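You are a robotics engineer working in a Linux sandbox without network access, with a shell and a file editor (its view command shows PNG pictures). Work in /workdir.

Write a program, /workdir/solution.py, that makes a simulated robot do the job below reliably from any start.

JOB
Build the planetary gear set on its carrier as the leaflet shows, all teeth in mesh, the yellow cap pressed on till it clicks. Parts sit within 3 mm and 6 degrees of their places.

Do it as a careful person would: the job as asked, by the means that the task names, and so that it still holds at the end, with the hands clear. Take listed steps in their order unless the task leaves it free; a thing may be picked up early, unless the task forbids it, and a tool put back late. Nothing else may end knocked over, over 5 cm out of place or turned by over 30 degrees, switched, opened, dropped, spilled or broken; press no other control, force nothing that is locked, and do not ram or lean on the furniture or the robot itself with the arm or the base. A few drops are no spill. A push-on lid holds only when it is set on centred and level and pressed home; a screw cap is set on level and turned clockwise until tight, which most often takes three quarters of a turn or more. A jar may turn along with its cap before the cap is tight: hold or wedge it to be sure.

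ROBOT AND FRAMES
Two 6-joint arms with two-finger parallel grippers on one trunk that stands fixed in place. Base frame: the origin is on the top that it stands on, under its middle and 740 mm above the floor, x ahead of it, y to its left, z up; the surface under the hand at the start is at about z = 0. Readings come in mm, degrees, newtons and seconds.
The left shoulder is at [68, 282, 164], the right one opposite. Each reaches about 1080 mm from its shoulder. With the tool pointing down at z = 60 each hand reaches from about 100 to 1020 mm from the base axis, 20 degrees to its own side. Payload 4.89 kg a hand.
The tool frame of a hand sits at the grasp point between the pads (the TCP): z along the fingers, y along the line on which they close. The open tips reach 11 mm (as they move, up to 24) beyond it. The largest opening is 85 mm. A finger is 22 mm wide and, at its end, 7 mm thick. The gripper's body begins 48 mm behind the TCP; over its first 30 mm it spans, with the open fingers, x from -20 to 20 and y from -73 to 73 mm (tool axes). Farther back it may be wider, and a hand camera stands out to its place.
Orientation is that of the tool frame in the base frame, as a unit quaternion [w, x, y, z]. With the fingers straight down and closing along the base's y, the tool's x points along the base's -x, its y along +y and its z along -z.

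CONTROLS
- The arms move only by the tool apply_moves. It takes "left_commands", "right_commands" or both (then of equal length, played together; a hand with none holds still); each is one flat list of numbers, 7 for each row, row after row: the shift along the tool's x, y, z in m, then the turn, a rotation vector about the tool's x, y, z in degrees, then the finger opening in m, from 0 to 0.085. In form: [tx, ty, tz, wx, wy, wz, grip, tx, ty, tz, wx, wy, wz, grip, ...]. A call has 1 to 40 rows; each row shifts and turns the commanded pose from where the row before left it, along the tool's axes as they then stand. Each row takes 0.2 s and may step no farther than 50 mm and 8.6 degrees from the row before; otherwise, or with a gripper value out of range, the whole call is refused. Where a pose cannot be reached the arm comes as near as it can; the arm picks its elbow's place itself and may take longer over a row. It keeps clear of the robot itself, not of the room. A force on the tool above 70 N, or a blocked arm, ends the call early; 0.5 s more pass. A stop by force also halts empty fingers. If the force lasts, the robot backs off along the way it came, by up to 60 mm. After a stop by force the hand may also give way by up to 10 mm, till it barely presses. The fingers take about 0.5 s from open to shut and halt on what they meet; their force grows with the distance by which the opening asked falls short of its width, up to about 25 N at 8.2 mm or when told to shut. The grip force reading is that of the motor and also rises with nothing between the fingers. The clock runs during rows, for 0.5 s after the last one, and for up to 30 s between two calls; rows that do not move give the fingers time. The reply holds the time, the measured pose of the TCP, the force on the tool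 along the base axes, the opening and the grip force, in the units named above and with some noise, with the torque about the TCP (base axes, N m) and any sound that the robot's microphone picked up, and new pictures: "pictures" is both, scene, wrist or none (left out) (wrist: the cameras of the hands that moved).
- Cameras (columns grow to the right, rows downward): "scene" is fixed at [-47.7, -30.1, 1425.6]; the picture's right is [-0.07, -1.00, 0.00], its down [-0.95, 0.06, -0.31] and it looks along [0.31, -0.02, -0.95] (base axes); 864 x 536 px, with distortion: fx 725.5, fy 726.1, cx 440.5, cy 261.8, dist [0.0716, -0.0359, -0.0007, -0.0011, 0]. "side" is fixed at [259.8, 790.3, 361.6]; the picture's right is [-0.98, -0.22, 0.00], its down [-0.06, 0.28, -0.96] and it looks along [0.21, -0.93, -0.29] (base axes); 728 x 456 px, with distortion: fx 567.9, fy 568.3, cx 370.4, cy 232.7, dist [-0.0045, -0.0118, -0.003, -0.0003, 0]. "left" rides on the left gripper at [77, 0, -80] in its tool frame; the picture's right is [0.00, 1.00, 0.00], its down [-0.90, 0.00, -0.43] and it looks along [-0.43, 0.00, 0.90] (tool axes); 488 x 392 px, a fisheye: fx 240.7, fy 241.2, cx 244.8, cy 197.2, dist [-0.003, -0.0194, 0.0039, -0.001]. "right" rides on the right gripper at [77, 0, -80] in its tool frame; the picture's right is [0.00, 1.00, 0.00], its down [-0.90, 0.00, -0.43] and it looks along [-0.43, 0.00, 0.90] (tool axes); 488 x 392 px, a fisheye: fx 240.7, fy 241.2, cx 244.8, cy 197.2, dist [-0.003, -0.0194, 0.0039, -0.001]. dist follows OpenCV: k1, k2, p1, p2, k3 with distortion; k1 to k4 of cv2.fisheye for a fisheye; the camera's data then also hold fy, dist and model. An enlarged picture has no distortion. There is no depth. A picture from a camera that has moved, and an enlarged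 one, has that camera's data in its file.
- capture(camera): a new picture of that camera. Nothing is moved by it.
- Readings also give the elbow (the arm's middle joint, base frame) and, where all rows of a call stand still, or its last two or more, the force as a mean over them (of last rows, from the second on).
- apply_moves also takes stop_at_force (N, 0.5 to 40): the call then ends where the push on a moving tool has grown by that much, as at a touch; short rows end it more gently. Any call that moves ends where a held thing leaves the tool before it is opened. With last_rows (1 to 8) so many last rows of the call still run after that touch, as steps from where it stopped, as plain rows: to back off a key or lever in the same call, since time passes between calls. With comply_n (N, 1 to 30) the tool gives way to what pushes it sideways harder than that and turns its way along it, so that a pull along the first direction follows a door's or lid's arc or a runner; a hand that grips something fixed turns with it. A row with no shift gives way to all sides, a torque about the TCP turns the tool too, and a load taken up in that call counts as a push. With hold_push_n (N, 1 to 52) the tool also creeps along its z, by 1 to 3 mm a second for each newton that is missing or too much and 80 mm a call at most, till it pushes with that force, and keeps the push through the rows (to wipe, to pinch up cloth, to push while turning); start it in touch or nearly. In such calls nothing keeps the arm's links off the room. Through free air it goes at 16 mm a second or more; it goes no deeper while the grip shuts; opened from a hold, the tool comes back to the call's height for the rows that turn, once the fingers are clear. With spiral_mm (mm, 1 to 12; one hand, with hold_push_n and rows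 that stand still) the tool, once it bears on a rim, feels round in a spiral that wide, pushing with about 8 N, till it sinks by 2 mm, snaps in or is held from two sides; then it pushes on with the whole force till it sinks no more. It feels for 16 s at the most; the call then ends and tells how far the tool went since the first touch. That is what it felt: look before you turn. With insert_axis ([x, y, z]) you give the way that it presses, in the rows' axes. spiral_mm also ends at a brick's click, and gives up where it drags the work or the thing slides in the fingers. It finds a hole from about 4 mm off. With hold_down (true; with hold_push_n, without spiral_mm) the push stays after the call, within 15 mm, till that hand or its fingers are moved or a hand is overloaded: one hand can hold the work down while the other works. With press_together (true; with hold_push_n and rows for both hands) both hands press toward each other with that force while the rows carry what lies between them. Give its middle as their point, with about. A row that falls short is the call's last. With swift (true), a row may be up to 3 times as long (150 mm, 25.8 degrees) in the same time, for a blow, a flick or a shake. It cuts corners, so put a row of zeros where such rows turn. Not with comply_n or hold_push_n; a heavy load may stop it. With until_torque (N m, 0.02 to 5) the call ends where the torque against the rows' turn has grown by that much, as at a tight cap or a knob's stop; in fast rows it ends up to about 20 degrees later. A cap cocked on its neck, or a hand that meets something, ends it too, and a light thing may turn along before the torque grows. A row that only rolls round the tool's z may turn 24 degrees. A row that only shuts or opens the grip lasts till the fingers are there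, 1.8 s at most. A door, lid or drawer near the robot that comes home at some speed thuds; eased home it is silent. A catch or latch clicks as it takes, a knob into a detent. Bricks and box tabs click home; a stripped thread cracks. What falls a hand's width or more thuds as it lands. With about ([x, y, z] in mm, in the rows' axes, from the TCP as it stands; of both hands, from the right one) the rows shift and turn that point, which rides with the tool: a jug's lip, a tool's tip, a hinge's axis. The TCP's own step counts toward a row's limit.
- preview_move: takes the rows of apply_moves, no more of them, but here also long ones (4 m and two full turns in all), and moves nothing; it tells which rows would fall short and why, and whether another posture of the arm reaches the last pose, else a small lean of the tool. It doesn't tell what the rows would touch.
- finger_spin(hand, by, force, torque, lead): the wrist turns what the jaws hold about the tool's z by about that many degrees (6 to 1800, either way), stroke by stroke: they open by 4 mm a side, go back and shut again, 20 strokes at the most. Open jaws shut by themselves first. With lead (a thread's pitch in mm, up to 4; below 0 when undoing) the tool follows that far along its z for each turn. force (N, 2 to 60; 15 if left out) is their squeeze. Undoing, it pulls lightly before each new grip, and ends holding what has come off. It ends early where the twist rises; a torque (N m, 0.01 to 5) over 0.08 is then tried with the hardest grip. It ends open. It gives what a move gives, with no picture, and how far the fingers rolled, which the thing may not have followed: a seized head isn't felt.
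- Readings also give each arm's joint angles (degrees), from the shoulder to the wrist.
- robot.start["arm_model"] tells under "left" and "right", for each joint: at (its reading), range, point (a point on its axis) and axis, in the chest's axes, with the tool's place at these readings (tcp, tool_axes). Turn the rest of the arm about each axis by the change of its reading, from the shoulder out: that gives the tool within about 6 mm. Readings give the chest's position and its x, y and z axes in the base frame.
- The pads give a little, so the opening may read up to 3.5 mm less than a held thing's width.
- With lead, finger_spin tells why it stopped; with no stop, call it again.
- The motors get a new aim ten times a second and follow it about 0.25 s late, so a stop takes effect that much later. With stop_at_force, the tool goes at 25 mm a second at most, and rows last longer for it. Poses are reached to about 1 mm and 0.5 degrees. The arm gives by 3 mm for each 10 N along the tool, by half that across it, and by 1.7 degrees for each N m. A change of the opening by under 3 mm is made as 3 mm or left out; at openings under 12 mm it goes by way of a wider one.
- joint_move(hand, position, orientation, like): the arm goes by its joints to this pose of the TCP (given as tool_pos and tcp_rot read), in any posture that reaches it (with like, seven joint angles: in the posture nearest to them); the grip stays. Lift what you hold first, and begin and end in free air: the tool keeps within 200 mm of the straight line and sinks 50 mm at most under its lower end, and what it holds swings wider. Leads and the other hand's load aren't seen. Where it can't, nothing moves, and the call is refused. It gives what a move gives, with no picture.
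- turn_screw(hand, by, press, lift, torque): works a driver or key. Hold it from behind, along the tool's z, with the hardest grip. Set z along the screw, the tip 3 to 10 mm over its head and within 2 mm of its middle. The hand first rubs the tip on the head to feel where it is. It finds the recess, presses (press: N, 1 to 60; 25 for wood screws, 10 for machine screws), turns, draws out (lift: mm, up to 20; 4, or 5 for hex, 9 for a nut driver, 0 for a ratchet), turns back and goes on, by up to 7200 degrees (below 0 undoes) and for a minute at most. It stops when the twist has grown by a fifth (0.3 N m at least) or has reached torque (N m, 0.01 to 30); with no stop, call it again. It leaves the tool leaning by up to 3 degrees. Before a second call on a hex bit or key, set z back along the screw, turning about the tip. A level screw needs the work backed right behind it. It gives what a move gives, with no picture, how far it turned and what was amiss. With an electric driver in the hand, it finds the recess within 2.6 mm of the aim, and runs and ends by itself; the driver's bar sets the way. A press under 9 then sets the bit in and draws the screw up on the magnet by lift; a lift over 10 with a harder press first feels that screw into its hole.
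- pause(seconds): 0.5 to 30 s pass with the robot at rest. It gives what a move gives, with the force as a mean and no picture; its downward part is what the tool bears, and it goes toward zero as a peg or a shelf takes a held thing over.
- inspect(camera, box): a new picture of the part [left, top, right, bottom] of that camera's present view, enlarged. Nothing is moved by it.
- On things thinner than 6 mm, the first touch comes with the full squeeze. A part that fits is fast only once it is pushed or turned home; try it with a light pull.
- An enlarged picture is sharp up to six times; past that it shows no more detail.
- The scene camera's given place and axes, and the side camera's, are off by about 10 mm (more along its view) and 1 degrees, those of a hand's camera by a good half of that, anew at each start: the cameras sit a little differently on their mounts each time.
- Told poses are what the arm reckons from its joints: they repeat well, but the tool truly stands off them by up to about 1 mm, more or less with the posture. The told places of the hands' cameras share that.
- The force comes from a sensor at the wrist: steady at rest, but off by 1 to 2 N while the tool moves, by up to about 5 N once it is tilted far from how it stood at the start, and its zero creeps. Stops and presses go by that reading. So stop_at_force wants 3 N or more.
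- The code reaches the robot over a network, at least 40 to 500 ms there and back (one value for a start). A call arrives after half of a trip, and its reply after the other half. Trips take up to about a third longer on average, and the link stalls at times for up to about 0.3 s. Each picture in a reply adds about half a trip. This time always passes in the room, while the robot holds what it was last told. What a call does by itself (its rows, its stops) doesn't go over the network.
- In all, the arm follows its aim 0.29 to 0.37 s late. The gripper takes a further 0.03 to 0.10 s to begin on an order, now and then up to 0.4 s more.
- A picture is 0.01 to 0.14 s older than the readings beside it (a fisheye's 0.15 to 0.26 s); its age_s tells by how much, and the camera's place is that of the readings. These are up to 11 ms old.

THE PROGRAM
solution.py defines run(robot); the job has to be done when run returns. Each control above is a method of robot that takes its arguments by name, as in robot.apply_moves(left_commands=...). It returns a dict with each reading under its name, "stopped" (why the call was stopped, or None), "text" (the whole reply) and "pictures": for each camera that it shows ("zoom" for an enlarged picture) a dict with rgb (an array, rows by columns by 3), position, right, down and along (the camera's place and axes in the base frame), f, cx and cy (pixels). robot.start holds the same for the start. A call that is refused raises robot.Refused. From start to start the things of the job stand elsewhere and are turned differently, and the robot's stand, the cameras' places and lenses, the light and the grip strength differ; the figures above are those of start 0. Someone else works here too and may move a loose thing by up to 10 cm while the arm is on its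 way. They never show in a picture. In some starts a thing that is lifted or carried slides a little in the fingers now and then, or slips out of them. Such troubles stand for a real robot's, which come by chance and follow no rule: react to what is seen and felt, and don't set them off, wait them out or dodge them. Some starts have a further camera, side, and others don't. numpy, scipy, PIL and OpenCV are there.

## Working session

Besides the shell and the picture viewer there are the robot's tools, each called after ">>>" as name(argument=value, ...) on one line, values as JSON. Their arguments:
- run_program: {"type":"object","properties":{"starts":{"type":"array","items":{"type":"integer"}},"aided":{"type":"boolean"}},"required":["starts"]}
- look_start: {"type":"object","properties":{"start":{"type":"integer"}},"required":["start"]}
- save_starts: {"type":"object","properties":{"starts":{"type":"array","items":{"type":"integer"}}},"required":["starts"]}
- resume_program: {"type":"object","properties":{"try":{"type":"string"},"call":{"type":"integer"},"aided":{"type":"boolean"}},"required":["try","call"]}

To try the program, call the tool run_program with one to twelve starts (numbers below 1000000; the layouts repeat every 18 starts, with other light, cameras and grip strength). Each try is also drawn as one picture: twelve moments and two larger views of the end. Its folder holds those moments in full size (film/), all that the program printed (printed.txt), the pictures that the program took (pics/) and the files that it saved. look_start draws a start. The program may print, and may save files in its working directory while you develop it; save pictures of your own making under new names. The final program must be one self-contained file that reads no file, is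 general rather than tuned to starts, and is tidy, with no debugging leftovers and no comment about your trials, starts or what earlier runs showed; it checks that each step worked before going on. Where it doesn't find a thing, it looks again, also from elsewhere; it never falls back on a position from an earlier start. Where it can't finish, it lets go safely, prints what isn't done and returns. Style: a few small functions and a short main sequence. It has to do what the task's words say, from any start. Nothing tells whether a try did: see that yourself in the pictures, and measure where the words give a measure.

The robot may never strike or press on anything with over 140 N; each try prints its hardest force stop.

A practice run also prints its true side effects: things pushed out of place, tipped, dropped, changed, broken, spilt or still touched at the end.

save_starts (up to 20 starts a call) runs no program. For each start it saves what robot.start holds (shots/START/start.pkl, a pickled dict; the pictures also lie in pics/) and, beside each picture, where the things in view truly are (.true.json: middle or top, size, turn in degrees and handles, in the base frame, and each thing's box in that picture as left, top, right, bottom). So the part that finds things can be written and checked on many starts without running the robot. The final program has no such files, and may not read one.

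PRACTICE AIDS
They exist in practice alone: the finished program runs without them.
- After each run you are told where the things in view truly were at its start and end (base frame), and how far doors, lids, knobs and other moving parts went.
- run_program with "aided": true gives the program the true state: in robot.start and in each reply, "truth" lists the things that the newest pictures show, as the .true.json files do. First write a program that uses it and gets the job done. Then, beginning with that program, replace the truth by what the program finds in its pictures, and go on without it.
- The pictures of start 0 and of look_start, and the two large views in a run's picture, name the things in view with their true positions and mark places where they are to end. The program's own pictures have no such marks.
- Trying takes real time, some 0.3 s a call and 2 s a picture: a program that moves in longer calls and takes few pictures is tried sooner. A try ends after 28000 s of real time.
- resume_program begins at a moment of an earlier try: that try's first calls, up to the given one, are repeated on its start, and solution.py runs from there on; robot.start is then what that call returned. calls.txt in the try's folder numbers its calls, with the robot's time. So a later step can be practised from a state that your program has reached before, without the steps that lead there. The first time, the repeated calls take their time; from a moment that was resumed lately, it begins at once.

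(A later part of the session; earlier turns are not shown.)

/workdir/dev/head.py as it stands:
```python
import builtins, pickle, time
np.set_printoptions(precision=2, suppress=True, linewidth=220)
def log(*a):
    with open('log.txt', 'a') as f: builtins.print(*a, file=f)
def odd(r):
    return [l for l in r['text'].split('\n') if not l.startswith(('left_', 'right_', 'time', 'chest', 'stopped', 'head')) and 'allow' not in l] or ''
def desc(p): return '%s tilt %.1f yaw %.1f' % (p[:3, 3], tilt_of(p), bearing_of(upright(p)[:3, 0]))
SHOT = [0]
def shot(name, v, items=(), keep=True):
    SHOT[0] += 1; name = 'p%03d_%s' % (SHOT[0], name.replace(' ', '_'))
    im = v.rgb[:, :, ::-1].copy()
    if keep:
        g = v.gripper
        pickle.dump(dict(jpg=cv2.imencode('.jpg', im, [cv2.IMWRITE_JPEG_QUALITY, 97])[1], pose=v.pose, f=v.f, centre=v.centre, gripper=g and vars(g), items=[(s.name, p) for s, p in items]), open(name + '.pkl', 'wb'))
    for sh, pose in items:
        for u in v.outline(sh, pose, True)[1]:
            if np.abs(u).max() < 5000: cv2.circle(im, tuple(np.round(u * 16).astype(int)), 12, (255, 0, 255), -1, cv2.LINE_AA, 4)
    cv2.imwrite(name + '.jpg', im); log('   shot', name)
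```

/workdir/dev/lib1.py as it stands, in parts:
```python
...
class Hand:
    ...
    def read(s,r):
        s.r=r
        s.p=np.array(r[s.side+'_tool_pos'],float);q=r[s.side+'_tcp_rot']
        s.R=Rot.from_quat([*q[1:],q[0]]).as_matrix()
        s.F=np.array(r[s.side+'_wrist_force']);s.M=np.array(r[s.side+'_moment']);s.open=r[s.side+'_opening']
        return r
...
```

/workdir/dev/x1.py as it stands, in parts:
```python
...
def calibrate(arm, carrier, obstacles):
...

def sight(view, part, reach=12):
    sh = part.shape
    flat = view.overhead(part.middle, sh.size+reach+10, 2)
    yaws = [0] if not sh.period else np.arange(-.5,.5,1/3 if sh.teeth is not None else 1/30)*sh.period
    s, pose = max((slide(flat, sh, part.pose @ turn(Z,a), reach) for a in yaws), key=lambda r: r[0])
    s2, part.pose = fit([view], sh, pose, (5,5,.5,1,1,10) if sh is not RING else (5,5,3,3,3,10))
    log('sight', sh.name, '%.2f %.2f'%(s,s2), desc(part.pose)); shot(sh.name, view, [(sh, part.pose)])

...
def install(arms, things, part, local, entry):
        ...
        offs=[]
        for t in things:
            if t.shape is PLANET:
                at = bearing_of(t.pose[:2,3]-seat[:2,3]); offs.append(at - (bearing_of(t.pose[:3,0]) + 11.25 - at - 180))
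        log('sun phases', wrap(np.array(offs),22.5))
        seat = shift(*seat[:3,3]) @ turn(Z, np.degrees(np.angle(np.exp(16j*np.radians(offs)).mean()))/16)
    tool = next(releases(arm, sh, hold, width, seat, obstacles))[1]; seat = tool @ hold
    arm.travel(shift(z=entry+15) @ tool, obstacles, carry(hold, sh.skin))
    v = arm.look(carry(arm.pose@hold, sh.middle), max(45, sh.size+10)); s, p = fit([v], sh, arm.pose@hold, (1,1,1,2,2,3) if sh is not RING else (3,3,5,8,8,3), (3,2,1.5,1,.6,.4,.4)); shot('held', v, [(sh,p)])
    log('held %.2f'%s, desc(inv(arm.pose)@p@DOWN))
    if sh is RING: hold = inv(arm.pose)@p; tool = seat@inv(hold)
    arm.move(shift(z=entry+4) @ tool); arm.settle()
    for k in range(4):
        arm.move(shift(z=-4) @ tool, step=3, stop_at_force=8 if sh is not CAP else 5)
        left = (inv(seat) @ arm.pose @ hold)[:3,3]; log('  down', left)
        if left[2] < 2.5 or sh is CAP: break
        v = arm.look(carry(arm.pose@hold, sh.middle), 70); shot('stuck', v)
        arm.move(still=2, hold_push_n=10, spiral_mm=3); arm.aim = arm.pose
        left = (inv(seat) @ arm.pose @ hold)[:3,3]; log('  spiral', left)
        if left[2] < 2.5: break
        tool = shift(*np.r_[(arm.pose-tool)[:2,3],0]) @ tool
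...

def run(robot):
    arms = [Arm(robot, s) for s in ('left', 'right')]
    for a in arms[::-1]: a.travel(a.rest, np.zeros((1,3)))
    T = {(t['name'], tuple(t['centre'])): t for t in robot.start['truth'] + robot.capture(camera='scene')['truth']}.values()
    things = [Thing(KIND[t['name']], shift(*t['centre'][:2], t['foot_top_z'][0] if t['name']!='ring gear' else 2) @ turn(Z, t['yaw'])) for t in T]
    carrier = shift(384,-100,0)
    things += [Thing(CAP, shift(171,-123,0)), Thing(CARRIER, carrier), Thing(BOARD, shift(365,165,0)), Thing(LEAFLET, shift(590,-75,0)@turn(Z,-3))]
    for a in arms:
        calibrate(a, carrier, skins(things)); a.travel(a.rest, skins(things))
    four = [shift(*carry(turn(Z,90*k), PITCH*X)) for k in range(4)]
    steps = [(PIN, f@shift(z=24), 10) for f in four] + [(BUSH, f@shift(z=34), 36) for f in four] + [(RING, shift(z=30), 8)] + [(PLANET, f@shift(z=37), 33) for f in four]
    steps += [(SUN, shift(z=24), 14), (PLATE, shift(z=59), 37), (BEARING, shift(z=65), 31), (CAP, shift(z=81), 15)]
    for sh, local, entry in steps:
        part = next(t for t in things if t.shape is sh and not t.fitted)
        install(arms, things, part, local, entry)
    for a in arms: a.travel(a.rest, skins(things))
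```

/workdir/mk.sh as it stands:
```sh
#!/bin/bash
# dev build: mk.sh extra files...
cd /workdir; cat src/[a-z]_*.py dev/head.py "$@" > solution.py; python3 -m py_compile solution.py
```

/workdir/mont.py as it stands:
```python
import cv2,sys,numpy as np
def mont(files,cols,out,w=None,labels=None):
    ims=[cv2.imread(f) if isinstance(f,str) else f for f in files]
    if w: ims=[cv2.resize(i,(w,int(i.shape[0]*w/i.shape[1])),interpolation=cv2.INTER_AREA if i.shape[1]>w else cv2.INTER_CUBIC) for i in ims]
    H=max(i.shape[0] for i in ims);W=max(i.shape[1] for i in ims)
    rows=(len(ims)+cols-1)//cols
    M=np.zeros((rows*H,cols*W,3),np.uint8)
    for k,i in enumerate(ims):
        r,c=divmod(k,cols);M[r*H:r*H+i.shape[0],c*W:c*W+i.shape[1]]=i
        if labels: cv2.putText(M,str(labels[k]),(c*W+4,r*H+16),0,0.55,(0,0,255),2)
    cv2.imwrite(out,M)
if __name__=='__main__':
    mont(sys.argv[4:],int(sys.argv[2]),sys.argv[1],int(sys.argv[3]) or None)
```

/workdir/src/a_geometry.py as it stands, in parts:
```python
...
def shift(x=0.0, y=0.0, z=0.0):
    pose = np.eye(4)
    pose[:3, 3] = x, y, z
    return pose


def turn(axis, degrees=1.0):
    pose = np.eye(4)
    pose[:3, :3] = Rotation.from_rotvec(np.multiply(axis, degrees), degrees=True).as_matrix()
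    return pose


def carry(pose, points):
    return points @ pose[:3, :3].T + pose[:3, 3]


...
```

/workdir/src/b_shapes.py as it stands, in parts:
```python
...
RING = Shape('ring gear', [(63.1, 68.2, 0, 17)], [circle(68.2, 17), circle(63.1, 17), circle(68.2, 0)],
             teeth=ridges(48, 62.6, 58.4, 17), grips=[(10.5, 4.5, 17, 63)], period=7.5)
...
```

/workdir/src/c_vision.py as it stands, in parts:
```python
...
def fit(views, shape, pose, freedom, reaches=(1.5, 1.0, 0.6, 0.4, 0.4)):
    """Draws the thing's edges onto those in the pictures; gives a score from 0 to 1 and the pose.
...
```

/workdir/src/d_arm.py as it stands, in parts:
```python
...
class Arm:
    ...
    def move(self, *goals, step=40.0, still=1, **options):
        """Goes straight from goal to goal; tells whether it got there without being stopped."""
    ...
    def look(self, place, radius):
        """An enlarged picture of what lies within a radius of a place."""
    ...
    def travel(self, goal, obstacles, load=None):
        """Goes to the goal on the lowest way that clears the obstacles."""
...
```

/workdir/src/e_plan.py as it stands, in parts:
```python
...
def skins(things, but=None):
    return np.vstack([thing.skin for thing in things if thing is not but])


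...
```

```bash
cd /workdir; grep -v shot runs/010_start0/log.txt | cut -c1-200 | grep -v '^   [lr] t' | head -40; grep -v shot runs/010_start0/log.txt | sed -n '34,56p' | cut -c1-260; echo ...; grep -v shot runs/010_start0/log.txt | tail -22 | cut -c1-330; grep -E 'PLACED|down|spiral' runs/010_start0/log.txt
```

```text
cal 0.69 [380.21 -98.4    2.88] tilt 1.0 yaw -0.7
cal 0.72 [384.37 -96.38   3.19] tilt 1.0 yaw -0.6
cal 0.71 [383.46 -95.7    2.98] tilt 0.7 yaw -0.8
cal 0.72 [381.47 -99.05   3.72] tilt 1.3 yaw -0.4
cal 0.68 [ 380.18 -100.96    2.13] tilt 0.9 yaw -0.7
cal 0.70 [ 381.36 -102.74    1.86] tilt 0.7 yaw -0.9
mount [-2.19  1.87  4.43  0.15  1.08 -0.19] [383.83 -99.42  -0.53] tilt 0.0 yaw -0.1 rms 0.26
cal 0.68 [ 379.93 -101.18    7.26] tilt 0.1 yaw 0.4
cal 0.72 [383.16 -96.8    7.65] tilt 0.2 yaw 0.4
cal 0.72 [378.99 -96.79   5.53] tilt 0.2 yaw 0.4
cal 0.71 [382.06 -99.28   7.95] tilt 0.3 yaw 0.4
cal 0.72 [ 383.89 -103.72    7.65] tilt 0.1 yaw 0.5
cal 0.72 [ 385.63 -105.21    6.42] tilt 0.1 yaw 0.5
mount [-1.25  0.27  7.85 -0.09 -0.21  0.14] [384.24 -99.84   0.26] tilt 0.0 yaw 0.2 rms 0.18
PLAN pin left 10 [427. 246.  50.] tilt 0.0 yaw -30.0 0.6s
sight pin 0.87 0.92 [426.1  246.43   3.01] tilt 0.1 yaw -90.0
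sight pin 0.69 0.74 [426.35 246.4    2.94] tilt 0.6 yaw -90.0
both 0.82 [426.17 246.48   2.5 ] tilt 0.1 yaw -90.0
hold [ 0.89  0.02 46.69] tilt 0.3 yaw 62.4 | 0.55 [ 0.92  0.33 46.69] tilt 0.2 yaw 62.4
held 0.69 [ 0.94 -0.21 46.66] tilt 0.2 yaw 62.4
  down [-0.16  0.38 -1.07]
PLACED 0.57 pin [39.72  0.72 22.96] tilt 1.5 yaw -120.0
PLAN pin left 10 [427. 192.  50.] tilt 0.0 yaw -30.0 0.5s
sight pin 0.87 0.90 [425.58 192.71   3.02] tilt 0.6 yaw -90.0
sight pin 0.65 0.69 [425.75 192.91   2.98] tilt 0.1 yaw -89.8
both 0.79 [425.68 192.98   2.21] tilt 0.6 yaw -89.8
hold [-0.1  -0.04 47.19] tilt 0.1 yaw 60.5 | 0.50 [-0.27  0.06 46.87] tilt 0.2 yaw 60.5
held 0.62 [-0.38 -0.38 46.79] tilt 0.1 yaw 60.5
  down [-0.32  0.   -1.77]
PLACED 0.65 pin [ 0.01 39.66 22.9 ] tilt 0.4 yaw -120.0
PLAN pin left 10 [427. 138.  50.] tilt 0.0 yaw -40.0 0.4s
sight pin 0.84 0.88 [425.68 138.33   3.01] tilt 0.6 yaw -90.0
sight pin 0.65 0.71 [426.04 138.64   2.97] tilt 0.2 yaw -89.6
both 0.79 [426.29 138.47   2.11] tilt 0.0 yaw -89.6
hold [ 0.66  0.04 46.79] tilt 0.1 yaw 49.6 | 0.50 [ 0.6   0.17 46.55] tilt 0.2 yaw 49.6
held 0.59 [ 0.63 -0.37 46.55] tilt 0.1 yaw 49.6
  down [-0.03  0.49 -1.46]
PLACED 0.65 pin [-39.3   -0.42  22.72] tilt 0.5 yaw -105.0
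PLAN pin left 10 [427.  84.  50.] tilt 0.0 yaw -40.0 0.5s
sight pin 0.78 0.79 [425.69  84.21   3.01] tilt 0.4 yaw -90.0
   l t78 [425.4 246.4 115.1] miss [-0.68 -0.12  0.09 -0.06  0.04 -0.14] F [-0.1  0.2  0.9] M [-0.02, 0.0, 0.02] open 18.5 0.0  
sight pin 0.69 0.74 [426.35 246.4    2.94] tilt 0.6 yaw -90.0
both 0.82 [426.17 246.48   2.5 ] tilt 0.1 yaw -90.0
   l t80 [426.  246.2  74.2] miss [-0.17 -0.28 -0.3  -0.2   0.17 -0.01] F [-0.3  0.2  0.8] M [-0.02, -0.03, 0.01] open 18.5 0.1  
   l t82 [426.8 246.2  49.2] miss [ 0.63 -0.28 -0.3  -0.17 -0.2  -0.01] F [-0.3  0.2  0.5] M [-0.02, -0.02, 0.01] open 18.5 0.1  
   l t84 [426.7 246.2  49.2] miss [ 0.53 -0.28 -0.3  -0.17 -0.2  -0.01] F [-0.5  0.   0.7] M [0.01, -0.03, 0.02] open 10.0 24.8  
hold [ 0.89  0.02 46.69] tilt 0.3 yaw 62.4 | 0.55 [ 0.92  0.33 46.69] tilt 0.2 yaw 62.4
   l t86 [426.7 246.2  64.1] miss [ 0.53 -0.28 -0.4  -0.17 -0.2  -0.01] F [ 0.   0.4 -0.3] M [-0.03, 0.03, -0.01] open 10.0 25.1  
   l t87 [425.9 246.3  89.2] miss [-0.27 -0.18 -0.3  -0.17 -0.2  -0.01] F [ 0.   0.2 -0.5] M [0.0, 0.01, -0.02] open 10.0 25.2  
   l t91 [424.3 -99.9  95.5] miss [ 0.09  0.15  0.33 -0.07 -0.    0.03] F [ 0.2 -0.1  0.7] M [0.03, 0.02, 0.01] open 10.0 24.9  
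held 0.69 [ 0.94 -0.21 46.66] tilt 0.2 yaw 62.4
   l t92 [424.6 -99.9  84. ] miss [ 0.39  0.15 -0.17 -0.01  0.1   0.03] F [0.2 0.  0.8] M [0.01, 0.04, 0.01] open 10.0 24.8  
   l t95 [ 424.7 -100.1   69.1] miss [ 0.49 -0.05  2.93 -0.01  0.1   0.03] F [-1.4  2.   7.6] M [0.0, 0.09, 0.0] open 10.0 25.0  
  down [-0.16  0.38 -1.07]
   l t97 [ 424.7 -100.    69.1] miss [ 0.49  0.05  2.93 -0.07 -0.    0.03] F [-0.6  0.4  1. ] M [-0.06, -0.06, -0.01] open 18.9 0.2  
   l t98 [424.7 -99.7  86.1] miss [ 0.52  0.27 -0.07 -0.07 -0.    0.03] F [-0.4 -0.2 -0.2] M [0.04, -0.06, 0.0] open 18.9 0.0  
   l t100 [424.2 -99.8 130.7] miss [ 0.09 -0.02 -0.47 -0.01  0.1   0.03] F [ 0.1 -0.1 -0.2] M [0.02, 0.03, 0.01] open 18.9 0.1  
   l t102 [ 458.4 -154.8  156.2] miss [-0.43 -0.2  -0.25 -0.01  0.1   0.03] F [-0.7  0.6  0. ] M [-0.07, -0.1, 0.0] open 69.9 0.1  
PLACED 0.57 pin [39.72  0.72 22.96] tilt 1.5 yaw -120.0
PLAN pin left 10 [427. 192.  50.] tilt 0.0 yaw -30.0 0.5s
   l t106 [478.9 162.  159.9] miss [-0.06  0.   -0.1   0.08 -0.14  0.09] F [-0.4  0.   0. ] M [0.01, -0.05, 0.01] open 60.1 0.1  
sight pin 0.87 0.90 [425.58 192.71   3.02] tilt 0.6 yaw -90.0
   l t109 [426.8 192.9 115.3] miss [ 0.04  0.2   0.28  0.09 -0.27 -0.03] F [-0.4  0.2  1.1] M [-0.01, -0.05, 0.0] open 17.6 0.1  
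...
held 0.84 [-0.12 -0.32 29.4 ] tilt 0.5 yaw -168.4
   l t325 [344.1 -99.8 102.8] miss [ 0.09 -0.18  0.15 -0.34  0.09 -0.  ] F [-0.2  0.5  0. ] M [-0.07, -0.01, 0.02] open 15.2 24.8  
   l t329 [ 344.1 -100.1   62.7] miss [ 0.09 -0.48  4.05  0.05 -0.15 -0.  ] F [-0.3  0.1  1.3] M [-0.01, -0.02, 0.04] open 15.2 24.7 stopped in row 16 (left hand): the force on the tool changed by as much as was asked; the commanded pose now lies on the row's line, as far along as the tool got 
  down [-0.49 -0.05  0.05]
   l t331 [ 344.1 -100.1   62.7] miss [0. 0. 0. 0. 0. 0.] F [-0.2 -0.2  0.7] M [0.03, -0.01, 0.04] open 23.1 0.1  
   l t332 [344.1 -99.7  82.7] miss [0.  0.4 0.  0.  0.  0. ] F [-0.2  0.3 -0.2] M [-0.04, -0.01, 0.01] open 23.1 0.0  
   l t334 [344.3 -99.9 127.9] miss [0.2 0.2 0.2 0.  0.  0. ] F [-0.3  0.4  0. ] M [-0.06, -0.01, 0.03] open 23.1 0.0  
   l t336 [ 373.1 -157.8  152. ] miss [-0.    0.47 -0.7   0.    0.    0.  ] F [-0.4  1.  -0.1] M [-0.13, -0.01, 0.02] open 70.5 0.1  
PLACED 0.75 bush [-40.34  -0.41  34.66] tilt 0.1 yaw 105.0
PLAN bush left 15.2 [248.  62.  39.] tilt 0.0 yaw -62.0 0.9s
   l t340 [276.    9.3 149.1] miss [-0.17  0.28  0.1  -0.1   0.06 -0.01] F [0.  0.  0.7] M [0.01, 0.02, 0.03] open 60.5 0.1  
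sight bush 0.92 0.92 [247.47  62.52  -0.07] tilt 0.6 yaw -111.9
   l t343 [246.4  62.8 103.8] miss [-0.05  0.13 -0.13  0.26 -0.06  0.02] F [-0.1 -0.1  1.1] M [0.01, 0.01, 0.01] open 23.1 0.1  
sight bush 0.85 0.86 [247.    62.51  -0.14] tilt 0.3 yaw -112.1
both 0.89 [247.02  62.28  -0.71] tilt 0.5 yaw -112.1
   l t346 [247.1  61.7  63. ] miss [ 0.08 -0.58 -0.29 -0.2   0.11 -0.09] F [-0.1 -0.1  0.9] M [0.02, -0.01, 0.04] open 23.1 0.2  
   l t348 [246.9  62.9  38.3] miss [-0.12  0.62  0.01 -0.26  0.01 -0.09] F [0.  0.1 0.8] M [0.01, 0.01, 0.03] open 23.1 0.1  
   l t350 [246.9  62.8  38.4] miss [-0.12  0.52  0.11  0.31  0.09 -0.09] F [-0.1  0.3  0.9] M [-0.05, 0.04, 0.01] open 15.2 24.6  
hold [-0.45  0.03 39.02] tilt 0.3 yaw 52.5 | 0.82 [-0.54 -0.18 38.88] tilt 0.4 yaw 52.5
   l t351 [246.9  62.5  53.5] miss [-0.12  0.22  0.21  0.26 -0.01 -0.09] F [ 0.   0.4 -0.4] M [-0.05, 0.02, 0.02] open 15.2 24.7  
   l t353 [246.8  62.7  78.6] miss [-0.22  0.42  0.31  0.1  -0.06 -0.09] F [ 0.   0.  -0.4] M [0.02, 0.02, 0.02] open 15.2 24.4  
   l t354 [274.5  21.2 122.9] miss [-108.95  160.11   -0.59    0.25    0.26   -5.43] F [-0.5  0.5  0.5] M [-0.1, -0.05, 0.04] open 0.0 18.6 stopped in row 4 (left hand): the held thing left the tool; the commanded pose is now the measured one 
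  down [-0.16  0.38 -1.07]
PLACED 0.57 pin [39.72  0.72 22.96] tilt 1.5 yaw -120.0
  down [-0.32  0.   -1.77]
PLACED 0.65 pin [ 0.01 39.66 22.9 ] tilt 0.4 yaw -120.0
  down [-0.03  0.49 -1.46]
PLACED 0.65 pin [-39.3   -0.42  22.72] tilt 0.5 yaw -105.0
  down [-0.07  0.51 -1.72]
PLACED 0.68 pin [ -0.34 -39.95  22.52] tilt 0.8 yaw -105.0
  down [-0.71  0.28  7.97]
  spiral [-1.23 -1.3   6.27]
  down [-1.28 -0.87  5.97]
  spiral [0.37 1.43 5.68]
  down [-0.3   1.4   5.47]
  spiral [-1.74 -0.93  4.27]
  down [-1.64 -0.71  4.07]
  spiral [-0.58  2.15  3.98]
PLACED 0.72 bush [39.5  -0.54 35.25] tilt 0.4 yaw 180.0
  down [ 0.15  0.12 -0.4 ]
PLACED 0.78 bush [-0.24 39.27 33.28] tilt 0.3 yaw -90.0
  down [-0.49 -0.05  0.05]
PLACED 0.75 bush [-40.34  -0.41  34.66] tilt 0.1 yaw 105.0
```

```bash
cd /workdir; awk '/PLAN bush/{n++} n==1' runs/010_start0/log.txt | cut -c1-300 | sed -n '10,34p'; cd runs/010_start0; python3 ../../mont.py /workdir/v/a.png 5 390 $(ls p03[7-9]*.jpg p04[0-6]*.jpg | head -10)
```

```text
   l t208 [402.9 299.   27.7] miss [ 0.77 -0.19 -0.35 -0.    0.16  0.  ] F [-0.3  0.   0.5] M [0.01, -0.03, 0.02] open 23.7 0.0  
   l t210 [402.9 299.   27.9] miss [ 0.77 -0.19 -0.15 -0.    0.16  0.  ] F [-0.4  0.   0.9] M [0.02, -0.04, 0.03] open 15.2 25.5  
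   shot p039_gripped
hold [ 0.23  0.03 28.65] tilt 0.2 yaw 121.9 | 0.86 [ 0.04 -0.54 28.44] tilt 0.7 yaw 121.9
   l t212 [402.4 299.1  42.8] miss [ 0.27 -0.09 -0.25 -0.    0.16  0.  ] F [ 0.   0.4 -0.8] M [-0.04, 0.02, 0.01] open 15.2 24.9  
   l t213 [402.3 299.   67.9] miss [ 0.17 -0.19 -0.15 -0.    0.16  0.  ] F [ 0.   0.1 -0.5] M [0.0, 0.02, 0.01] open 15.2 24.5  
   l t217 [ 424.6 -100.   113.4] miss [ 0.62 -0.34  0.27 -0.11  0.23  0.05] F [-0.2  0.6  0.2] M [-0.08, -0.01, 0.01] open 15.2 24.8  
   shot p040_held
held -0.00 [-0.01 -0.26 28.46] tilt 0.8 yaw 121.9
   l t219 [424.6 -99.9 101.8] miss [ 0.62 -0.24 -0.33 -0.07 -0.18  0.05] F [-0.3  0.4  0.4] M [-0.05, -0.02, 0.03] open 15.2 24.3  
   l t222 [424.6 -99.9  70.1] miss [ 0.62 -0.24 11.97 -0.07 -0.18  0.05] F [-0.6  0.4  1. ] M [-0.07, -0.08, 0.02] open 15.2 24.6 stopped in row 13 (left hand): the force on the tool changed by as much as was asked; the commanded pose now lies on the row's line, as far along as the tool got 
  down [-0.71  0.28  7.97]
   shot p041_stuck
   l t239 [425.2 -98.3  68.4] miss [ 0.6   1.6  -1.7  -0.04  0.16 -0.41] F [-1.6 -1.3  0.9] M [-0.01, -0.05, 0.03] open 15.2 24.6 stopped in row 2 (left hand): it sank and bears again, or is held from two sides; the commanded pose is now the measured one ['the left tool went since the first touch: [
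  spiral [-1.23 -1.3   6.27]
   l t240 [425.2 -98.7  68.1] miss [ 0.   -0.4   9.97 -0.17 -0.13  0.05] F [-1.1 -0.9  0.8] M [0.01, -0.1, 0.01] open 15.2 24.5 stopped in row 4 (left hand): the force on the tool changed by as much as was asked; the commanded pose now lies on the row's line, as far along as the tool got 
  down [-1.28 -0.87  5.97]
   shot p042_stuck
   l t247 [ 423.2 -101.4   67.8] miss [-2.   -2.7  -0.3   0.79 -0.7   0.36] F [0.8 1.2 1.4] M [-0.01, 0.0, 0.01] open 15.2 24.7 stopped in row 2 (left hand): it sank and bears again, or is held from two sides; the commanded pose is now the measured one ['the left tool went since the first touch: [-1
  spiral [0.37 1.43 5.68]
   l t248 [ 424.1 -101.3   67.6] miss [ 0.9   0.1   9.47  0.48 -0.36  0.4 ] F [0.4 0.3 1.1] M [-0.01, 0.0, 0.02] open 15.2 25.5 stopped in row 4 (left hand): the force on the tool changed by as much as was asked; the commanded pose now lies on the row's line, as far along as the tool got 
  down [-0.3   1.4   5.47]
   shot p043_stuck
   l t258 [426.  -98.5  66.4] miss [ 1.9   2.8  -1.2  -0.94  0.91  0.16] F [-1.7 -1.1  0.6] M [-0.01, -0.03, 0.01] open 15.2 24.9 stopped in row 2 (left hand): it sank and bears again, or is held from two sides; the commanded pose is now the measured one ['the left tool went since the first touch: [
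  spiral [-1.74 -0.93  4.27]
```

View /workdir/v/a.png

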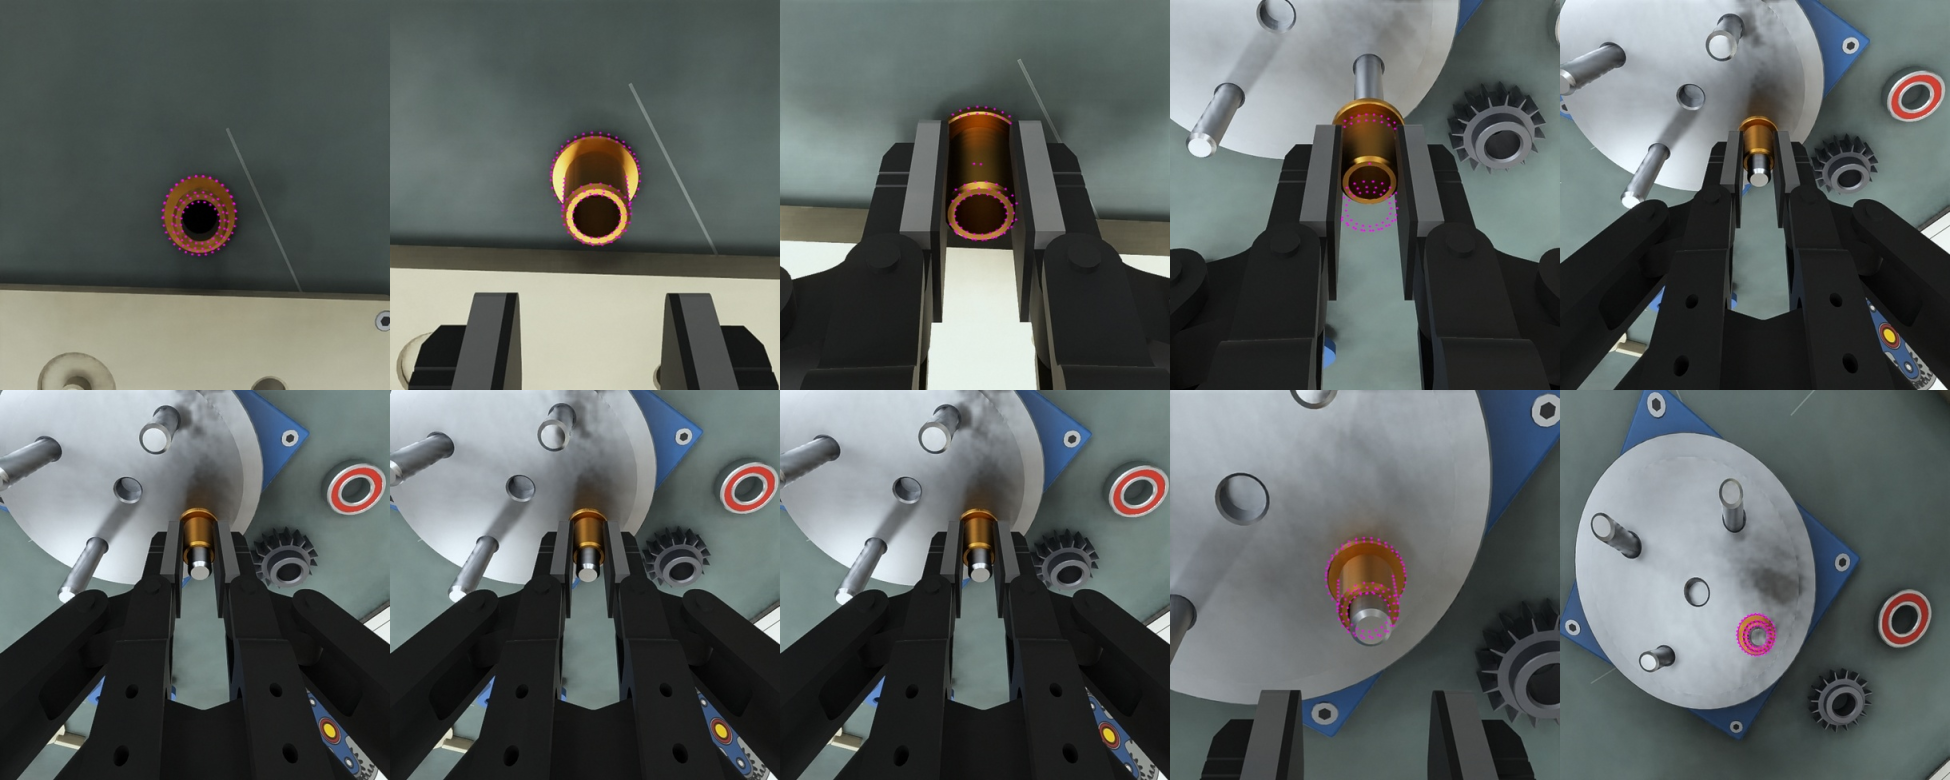

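```bash
cd /workdir; tail -3 runs/010_start0/calls.txt | cut -c1-200; python3 - <<'E'
s=open('dev/x1.py').read()
s=s.replace("""    v = arm.look(carry(arm.pose@hold, sh.middle), max(45, sh.size+10)); s, p = fit([v], sh, arm.pose@hold, (1,1,1,2,2,3) if sh is not RING else (3,3,5,8,8,3), (3,2,1.5,1,.6,.4,.4)); shot('held', v, [(sh,p)])
""","""    v = arm.look(carry(arm.pose@hold, sh.middle), max(45, sh.size+10))
    if sh is RING: c=[fit([v], sh, arm.pose@shift(0,0,20-d)@turn(X,a)@shift(0,0,-20)@hold, (1,1,3,8,8,3), (4,3,2,1.5,1,.6,.4,.4)) for d in (0,-3) for a in range(-20,21,4)]
    else: c=[fit([v], sh, shift(z=-d)@arm.pose@hold, (.3,.3,2,2,2,3), (2,1.5,1,.6,.4,.4)) for d in range(0,13,2)]
    s,p=max(c,key=lambda r:r[0]); shot('held', v, [(sh,p)])
""")
s=s.replace("    if sh is RING: hold = inv(arm.pose)@p; tool = seat@inv(hold)\n","    hold = inv(arm.pose)@p; tool = seat@inv(hold)\n    if sh is RING: arm.move(shift(z=entry+15) @ tool)\n")
s=s.replace("""        calibrate(a, carrier, skins(things)); a.travel(a.rest, skins(things))""","""        q,c={'left':([-2.19,1.87,4.43,0.15,1.08,-0.19],[383.83,-99.42,-0.53,-.1]),'right':([-1.25,0.27,7.85,-0.09,-0.21,0.14],[384.24,-99.84,0.26,.2])}[a.side]
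        a.mount=shift(*q[:3])@turn(q[3:]);a.carrier=shift(*c[:3])@turn(Z,c[3])
    for t in things: t.fitted = norm(t.pose[:2,3]-carrier[:2,3])<50""")
s=s.replace("""        part = next(t for t in things if t.shape is sh and not t.fitted)
        install(arms, things, part, local, entry)""","""        if any(t.shape is sh and t.fitted and norm(t.pose[:2,3]-(carrier@local)[:2,3])<5 for t in things): continue
        part = next(t for t in things if t.shape is sh and not t.fitted)
        for k in range(3):
            try: install(arms, things, part, local, entry); break
            except Trouble as e: log('TROUBLE', e)
        else: return""")
s=s.replace("part, reach=12","part, reach=25")
open('dev/x2.py','w').write(s)
E
./mk.sh dev/x2.py
```

```text
214 351.4 s apply_moves
215 352.6 s apply_moves
216 354.1 s apply_moves
```

>>> resume_program(try="010_start0", call=216, aided=true)

```text
start 0: the program crashed; ended at 354 s after 0 calls; force stops 0; side effects: none; picture: runs/011_start0/film.png
truly, at the start (base frame, mm): planet pin middle [427.0, 246.0, 26.0], turned -90.0 degrees; flanged bush middle [403.0, 299.0, 12.0], turned 151.0 degrees; planet gear middle [501.0, -105.0, 11.0], turned 164.0 degrees; planet pin middle [427.0, 192.0, 26.0], turned -90.0 degrees; flanged bush middle [514.0, 27.0, 12.0], turned -74.0 degrees; planet gear middle [228.0, -132.0, 11.0], turned -2.0 degrees; planet pin middle [427.0, 138.0, 26.0], turned -90.0 degrees; flanged bush middle [181.0, 25.0, 12.0], turned 95.0 degrees; planet gear middle [313.0, -348.0, 11.0], turned -140.0 degrees; planet pin middle [427.0, 84.0, 26.0], turned -90.0 degrees; flanged bush middle [248.0, 62.0, 12.0], turned -112.0 degrees; planet gear middle [258.0, -1.0,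 11.0], turned -165.0 degrees; ring gear middle [366.0, -514.0, 11.0], turned -146.0 degrees; sun gear middle [193.0, 148.0, 36.0], turned 118.0 degrees; carrier plate middle [468.0, -284.0, 13.0], turned -100.0 degrees; ball bearing middle [503.0, -40.0, 5.0], turned 11.0 degrees
truly, at the end (base frame, mm): planet pin middle [425.0, -101.0, 46.0], turned -12.0 degrees; flanged bush middle [425.0, -101.0, 46.0], turned 173.0 degrees; planet gear middle [501.0, -105.0, 11.0], turned 164.0 degrees; planet pin middle [385.0, -60.0, 46.0], turned -120.0 degrees; flanged bush middle [384.0, -60.0, 46.0], turned -90.0 degrees; planet gear middle [228.0, -132.0, 11.0], turned -2.0 degrees; planet pin middle [345.0, -100.0, 46.0], turned -106.0 degrees; flanged bush middle [345.0, -100.0, 46.0], turned 105.0 degrees; planet gear middle [313.0, -348.0, 11.0], turned -140.0 degrees; planet pin middle [385.0, -140.0, 46.0], turned -115.0 degrees; flanged bush middle [247.0, 64.0, 12.0], turned -111.0 degrees; planet gear middle [258.0, -1.0, 11.0], turned -165.0 degrees; ring gear middle [366.0, -514.0, 11.0], turned -146.0 degrees; sun gear middle [193.0, 148.0, 36.0], turned 118.0 degrees; carrier plate middle [468.0, -284.0, 13.0], turned -100.0 degrees; ball bearing middle [503.0, -40.0, 5.0], turned 11.0 degrees
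Traceback (most recent call last):
  File "solution.py", line 688, in run
    arms = [Arm(robot, s) for s in ('left', 'right')]
            ~~~^^^^^^^^^^
  File "solution.py", line 377, in __init__
    self.lens = robot.start['pictures'][side]
                ~~~~~~~~~~~~~~~~~~~~~~~^^^^^^
KeyError: 'left'
```

```bash
cd /workdir; cat >> dev/head.py <<'E'
def resumed(robot):
    if 'arm_model' not in robot.start:
        robot.start['arm_model'] = {'left': {'point': [[60, 420, 0]]}, 'right': {'point': [[60, -420, 0]]}}
    if 'left' not in robot.start['pictures']:
        T = []
        for c in ('left', 'right', 'scene'):
            r = robot.capture(camera=c); robot.start['pictures'][c] = r['pictures'][c]; T += r.get('truth', [])
        robot.start['truth'] = T
E
sed -i "s/^def run(robot):/def run(robot):\n    resumed(robot)/; s/    T = {(t\['name'\], tuple(t\['centre'\])): t for t in robot.start\['truth'\] + robot.capture(camera='scene')\['truth'\]}.values()/    T = robot.capture(camera='scene')['truth']/" dev/x2.py; ./mk.sh dev/x2.py
```

```text
(no output)
```

>>> resume_program(try="010_start0", call=216, aided=true)

```text
start 0: the program ran to its end; ended at 623 s after 157 calls; force stops 0; side effects: none; picture: runs/012_start0/film.png
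truly, at the start (base frame, mm): planet pin middle [427.0, 246.0, 26.0], turned -90.0 degrees; flanged bush middle [403.0, 299.0, 12.0], turned 151.0 degrees; planet gear middle [501.0, -105.0, 11.0], turned 164.0 degrees; planet pin middle [427.0, 192.0, 26.0], turned -90.0 degrees; flanged bush middle [514.0, 27.0, 12.0], turned -74.0 degrees; planet gear middle [228.0, -132.0, 11.0], turned -2.0 degrees; planet pin middle [427.0, 138.0, 26.0], turned -90.0 degrees; flanged bush middle [181.0, 25.0, 12.0], turned 95.0 degrees; planet gear middle [313.0, -348.0, 11.0], turned -140.0 degrees; planet pin middle [427.0, 84.0, 26.0], turned -90.0 degrees; flanged bush middle [248.0, 62.0, 12.0], turned -112.0 degrees; planet gear middle [258.0, -1.0, 11.0], turned -165.0 degrees; ring gear middle [366.0, -514.0, 11.0], turned -146.0 degrees; sun gear middle [193.0, 148.0, 36.0], turned 118.0 degrees; carrier plate middle [468.0, -284.0, 13.0], turned -100.0 degrees; ball bearing middle [503.0, -40.0, 5.0], turned 11.0 degrees
truly, at the end (base frame, mm): planet pin middle [425.0, -100.0, 46.0], turned -11.0 degrees; flanged bush middle [425.0, -100.0, 46.0], turned 171.0 degrees; planet gear middle [425.0, -99.0, 48.0], turned 164.0 degrees; planet pin middle [386.0, -60.0, 46.0], turned -124.0 degrees; flanged bush middle [386.0, -60.0, 47.0], turned -83.0 degrees; planet gear middle [387.0, -60.0, 48.0], turned -6.0 degrees; planet pin middle [345.0, -101.0, 46.0], turned -103.0 degrees; flanged bush middle [345.0, -101.0, 46.0], turned 98.0 degrees; planet gear middle [345.0, -101.0, 48.0], turned -130.0 degrees; planet pin middle [385.0, -141.0, 46.0], turned -99.0 degrees; flanged bush middle [385.0, -141.0, 46.0], turned -106.0 degrees; planet gear middle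 [386.0, -141.0, 48.0], turned 163.0 degrees; ring gear middle [384.0, -100.0, 39.0], turned -91.0 degrees; sun gear middle [385.0, -101.0, 60.0], turned 122.0 degrees; carrier plate middle [468.0, -284.0, 13.0], turned -100.0 degrees; ball bearing middle [503.0, -40.0, 5.0], turned 11.0 degrees
```

```bash
cd /workdir; awk '/PLAN ring/{n++} n>=1' runs/012_start0/log.txt | grep -v shot | sed 's/; the commanded.*//; s/the force on the tool changed by as much as was asked/touch/' | grep -E -v '^   [lr] t.*[0-9]  $' | cut -c1-260; awk '/PLAN ring/{n++} /PLAN planet/{n=0} n==1' runs/012_start0/log.txt | grep '^   r t' | cut -c1-150
```

```text
PLAN ring gear right 10.5 [ 378.02 -452.16   31.5 ] tilt 0.0 yaw -11.0 0.4s
sight ring gear 0.69 0.74 [ 364.95 -514.26    2.15] tilt 2.0 yaw -146.1
sight ring gear 0.66 0.72 [ 364.99 -513.85    2.54] tilt 2.0 yaw -146.1
both 0.72 [ 364.97 -514.15    2.1 ] tilt 1.8 yaw -146.0
hold [ -0.18 -63.49  28.95] tilt 0.2 yaw 134.9 | 0.54 [ -0.27 -62.34  28.53] tilt 0.1 yaw 134.5
held 0.34 [ -0.66 -61.66  33.03] tilt 2.7 yaw 135.3
  down [ 0.23 -0.24 -2.09]
PLACED 0.63 ring gear [-0.56 -0.01 29.42] tilt 0.3 yaw -89.6
  gear 0.69 ring gear [-0.49 -0.09 29.39] tilt 0.3 yaw -89.5
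PLAN planet gear right 26 [ 501.   -105.     38.51] tilt 0.0 yaw 34.0 0.4s
sight planet gear 0.64 0.89 [ 500.31 -104.9     0.07] tilt 0.0 yaw 164.4
sight planet gear 0.56 0.76 [ 500.31 -104.44    0.1 ] tilt 0.0 yaw 164.4
both 0.80 [ 500.12 -104.76    0.84] tilt 0.2 yaw 164.4
hold [-0.35  0.02 38.36] tilt 0.1 yaw -133.6 | 0.39 [-0.29  0.53 38.48] tilt 0.5 yaw -131.7
held 0.54 [-0.38  0.37 38.67] tilt 1.8 yaw -132.5
   r t424 [ 425.2 -101.4   76.2] miss [ 0.35 -0.15  4.31 -0.1  -0.17  0.18] F [-0.1  0.3  0.4] M [-0.06, 0.02, -0.01] open 26.0 24.8 stopped in row 15 (right hand): touch
  down [-0.49  0.14  0.3 ]
PLACED 0.65 planet gear [39.98  0.17 37.1 ] tilt 0.3 yaw 171.3
  gear 0.65 planet gear [40.08 -0.   36.98] tilt 0.2 yaw 171.3
  gear 0.75 ring gear [-0.55 -0.01 29.36] tilt 0.1 yaw -89.3
PLAN planet gear right 26 [ 228.   -132.     38.51] tilt 0.0 yaw 58.0 0.5s
sight planet gear 0.69 0.90 [ 227.88 -131.45    0.08] tilt 0.1 yaw -1.5
sight planet gear 0.55 0.78 [ 227.6  -131.21    0.05] tilt 0.1 yaw -1.5
both 0.82 [ 227.71 -131.35    0.2 ] tilt 0.1 yaw -1.5
hold [ 0.05 -0.04 38.3 ] tilt 0.2 yaw 58.2 | 0.33 [ 0.14  0.3  38.41] tilt 1.1 yaw 60.8
held 0.46 [ 0.07  0.18 38.25] tilt 2.5 yaw 59.9
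   r t455 [385.3 -61.2  75.7] miss [-0.36 -0.36  4.23  0.01 -0.07 -0.13] F [1.5 0.5 0.7] M [-0.05, -0.01, -0.01] open 26.0 25.3 stopped in row 15 (right hand): touch
  down [-0.26 -0.38  0.23]
PLACED 0.64 planet gear [ 0.44 38.82 37.51] tilt 0.2 yaw -3.9
  gear 0.77 planet gear [40.21  0.49 36.94] tilt 0.2 yaw 172.1
  gear 0.62 planet gear [ 0.59 38.68 37.4 ] tilt 0.2 yaw -3.9
  gear 0.74 ring gear [-0.68 -0.27 29.66] tilt 0.2 yaw -88.1
PLAN planet gear right 26 [ 313.   -348.     38.51] tilt 0.0 yaw 20.0 0.4s
sight planet gear 0.69 0.90 [ 311.68 -347.86    0.11] tilt 0.1 yaw -139.5
sight planet gear 0.58 0.81 [ 311.95 -347.59    0.15] tilt 0.1 yaw -139.5
both 0.84 [ 311.61 -347.81    0.89] tilt 0.1 yaw -139.5
hold [ 0.34 -0.   38.21] tilt 0.0 yaw 159.0 | 0.56 [ 0.7   0.46 38.72] tilt 1.0 yaw 159.6
held 0.43 [ 0.35  0.25 38.3 ] tilt 2.4 yaw 160.6
   r t487 [ 345.7 -101.    76.6] miss [ 0.1   0.19  5.08  0.24 -0.3   0.14] F [0.3 0.4 0.3] M [0.03, 0.02, 0.01] open 26.0 24.9 stopped in row 15 (right hand): touch
  down [-0.45  0.1   1.08]
PLACED 0.67 planet gear [-39.97   0.8   36.65] tilt 0.2 yaw -115.5
  gear 0.66 planet gear [39.98  0.73 36.92] tilt 0.2 yaw 172.1
  gear 0.66 planet gear [ 0.22 38.85 37.34] tilt 0.2 yaw -3.8
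  gear 0.67 planet gear [-39.86   0.65  36.57] tilt 0.2 yaw -115.5
  gear 0.67 ring gear [-0.88  0.05 29.59] tilt 0.3 yaw -88.2
PLAN planet gear right 26 [258.    -1.    38.51] tilt 0.0 yaw 65.0 0.6s
sight planet gear 0.64 0.90 [257.86  -0.71   0.08] tilt 0.1 yaw -164.9
sight planet gear 0.54 0.78 [257.72  -0.76  -0.01] tilt 0.0 yaw -164.9
both 0.84 [257.82  -0.65  -0.26] tilt 0.1 yaw -164.9
hold [ 0.5   0.03 38.06] tilt 0.3 yaw -132.4 | 0.44 [ 0.47  0.78 38.11] tilt 0.1 yaw -130.5
held 0.45 [ 0.53  0.18 38.17] tilt 2.4 yaw -130.1
   r t516 [ 385.9 -139.4  121.9] miss [-0.5   0.85 50.53  0.26  0.05 -0.11] F [-0.3  0.7  3.1] M [0.01, 0.12, -0.01] open 26.0 24.6 stopped in row 3 (right hand): touch
  down [ 0.67 -0.94 46.53]
   r t522 [ 385.  -140.    74.9] miss [ -0.9   -0.6  -47.    -1.31  -2.34   0.26] F [1.  0.4 1.1] M [0.01, 0.05, -0.02] open 26.0 24.4 stopped in row 2 (right hand): it sank and bears again, or is held from two sides
  spiral [-0.19  0.43 -0.53]
PLACED 0.60 planet gear [ -1.17 -40.22  37.02] tilt 0.5 yaw 173.4
  gear 0.66 planet gear [39.92  0.11 36.87] tilt 0.2 yaw 171.7
  gear 0.70 planet gear [ 0.3  38.33 37.31] tilt 0.3 yaw -3.7
  gear 0.79 planet gear [-39.89   0.16  36.56] tilt 0.2 yaw -115.5
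  gear 0.63 planet gear [ -1.07 -40.34  36.9 ] tilt 0.5 yaw 173.2
  gear 0.70 ring gear [-0.94 -0.51 29.55] tilt 0.2 yaw -88.3
PLAN sun gear left 16.6 [193. 148.  63.] tilt 0.0 yaw -62.0 0.6s
sight sun gear 0.53 0.79 [192.35 148.75  -0.08] tilt 0.1 yaw 118.1
sight sun gear 0.47 0.65 [192.27 148.74  -0.2 ] tilt 0.1 yaw 118.1
both 0.72 [192.35 148.72  -0.34] tilt 0.0 yaw 118.1
hold [-0.11 -0.06 62.74] tilt 0.1 yaw 178.9 | 0.48 [ 0.11 -0.49 62.97] tilt 0.0 yaw 179.0
sun phases [-3.63 -9.44 -7.25 -6.15]
held 0.54 [-0.17 -0.27 63.5 ] tilt 0.4 yaw 178.3
   l t559 [384.2 -99.6  97.8] miss [-0.09 -0.75 14.84 -0.18 -0.27  0.01] F [ 1.  -0.1 -0.5] M [-0.04, -0.05, 0.02] open 16.4 24.6 stopped in row 6 (left hand): touch
  down [-0.97  0.05 10.84]
   l t576 [ 387.1 -105.7   92.8] miss [ 2.9  -6.1  -5.   -0.22  0.46  0.32] F [0.4 2.1 6. ] M [0.06, 0.0, -0.01] open 16.4 25.1  ['the left tool went since the first touch: [2.2, -5.8, -4.4]']
  spiral [-7.73 -0.51  5.84]
   l t578 [ 386.2 -105.9   92.7] miss [-0.9  -0.2   9.74 -0.54  0.01  0.17] F [ 1.1  0.3 -0.6] M [-0.06, 0.0, 0.0] open 16.4 25.2 stopped in row 4 (left hand): touch
  down [-7.88  0.26  5.74]
   l t596 [ 387.4 -103.5   92.7] miss [1.2  2.4  0.   0.56 0.16 1.46] F [-0.1 -0.4  6. ] M [0.0, 0.0, 0.01] open 16.4 25.1  ['the left tool went since the first touch: [1.4, 2.8, 0.1]']
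  spiral [-5.28 -1.57  5.74]
   l t597 [ 387.2 -103.6   92.6] miss [-0.2  -0.1   9.64 -0.42  0.35  0.01] F [-0.6 -1.6 -0.9] M [-0.13, 0.07, -0.03] open 16.4 25.0 stopped in row 4 (left hand): touch
  down [-5.71 -1.    5.65]
   l t616 [ 383.4 -100.8   83.3] miss [-3.8   2.8  -9.3   1.57 -1.9   3.92] F [ 0.2 -0.2 -1.1] M [-0.03, 0.04, 0.06] open 16.4 24.6 stopped in row 2 (left hand): it sank and bears again, or is held from two sides
  spiral [-0.87 -0.64 -3.65]
PLACED 0.64 sun gear [ 0.13 -0.49 24.46] tilt 0.0 yaw 100.0
  gear 0.74 planet gear [40.49  0.3  37.67] tilt 0.3 yaw 165.1
  gear 0.32 planet gear [ 0.54 37.94 38.08] tilt 0.3 yaw -10.8
  gear 0.74 planet gear [-39.36  -1.21  37.28] tilt 0.2 yaw -107.5
  gear 0.58 planet gear [ -0.06 -40.8   37.65] tilt 0.5 yaw 163.2
  gear 0.75 ring gear [-0.12 -0.33 29.51] tilt 0.2 yaw -90.4
  gear 0.63 sun gear [ 0.23 -0.42 24.49] tilt 0.0 yaw 99.9
TROUBLE no grasp
TROUBLE no grasp
TROUBLE no grasp
   r t368 [ 436.1 -462.7  141.9] miss [-0.82  0.91  0.4   0.15  0.33 -0.14] F [0.5 0.3 0.3] M [-0.03, 0.07, 0.01] open 85.2 0.0  
   r t371 [ 374.8 -454.9   98.3] miss [-0.25  0.1  -0.21 -0.02  0.16 -0.02] F [0.4 0.2 0.2] M [-0.03, 0.05, 0.01] open 18.5 0.1  
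   r t373 [ 376.1 -453.2   58.1] miss [ 0.22  0.39 -0.16  0.18  0.1  -0.13] F [ 0.5  0.  -0.1] M [-0.01, 0.07, 0.0] open 18.5 0.2  
   r t375 [ 376.5 -452.6   32.9] miss [ 0.11  0.41 -0.37  0.18  0.1  -0.13] F [0.6 0.4 0.3] M [-0.04, 0.07, 0.01] open 18.5 0.1  
   r t377 [ 376.5 -452.6   32.9] miss [ 0.11  0.41 -0.37  0.18  0.1  -0.13] F [0.6 0.7 0.4] M [-0.07, 0.05, -0.05] open 10.8 24.5  
   r t379 [ 376.1 -452.8   48.4] miss [-0.29  0.21  0.13 -0.07  0.    0.45] F [ 0.7  0.2 -4. ] M [0.21, 0.04, -0.01] open 10.8 24.8  
   r t380 [ 376.  -452.3   73.4] miss [-0.39  0.71  0.13 -0.07  0.    0.45] F [ 0.6  0.1 -3.9] M [0.22, 0.02, -0.02] open 10.8 24.5  
   r t385 [337.6 -55.2  81.3] miss [-1.66 -0.07 -1.08 -0.04  0.16  0.22] F [ 0.7  0.3 -3.9] M [0.14, 0.26, 0.01] open 10.8 24.7  
   r t387 [338.1 -56.4  83.6] miss [-0.32  0.18 -0.02  0.03 -0.17 -0.17] F [ 0.7  0.1 -4. ] M [0.16, 0.26, -0.02] open 10.8 24.9  
   r t388 [338.  -56.1  72.1] miss [-0.42  0.48 -0.52  0.13 -0.12 -0.17] F [ 0.6  0.4 -3.6] M [0.11, 0.24, -0.01] open 10.8 24.9  
   r t390 [338.2 -56.7  58.4] miss [-0.22 -0.12  1.78 -0.17  0.   -0.02] F [ 1.4 -0.4  2.2] M [0.07, 0.31, 0.03] open 10.8 25.0  
   r t393 [338.2 -56.8  58.4] miss [-0.22 -0.22  1.78 -0.02 -0.06 -0.02] F [ 0.6 -0.2 -0.1] M [0.03, 0.07, 0.01] open 18.5 0.1  
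   r t394 [336.3 -56.7  76.3] miss [-1.23 -0.42 -0.3  -0.02 -0.06 -0.02] F [ 0.9  0.3 -0.3] M [-0.03, 0.11, -0.02] open 18.5 0.0  
   r t396 [334.4 -55.5 121.5] miss [-1.13  0.09 -0.05 -0.02 -0.06 -0.02] F [ 0.5  0.1 -0.6] M [0.0, 0.05, -0.03] open 18.5 0.1  
   r t398 [379.3  -8.5 148.1] miss [-0.68  0.38  0.25 -0.02 -0.06 -0.02] F [ 0.4  0.2 -0.2] M [-0.03, 0.04, -0.02] open 70.5 0.1  
```

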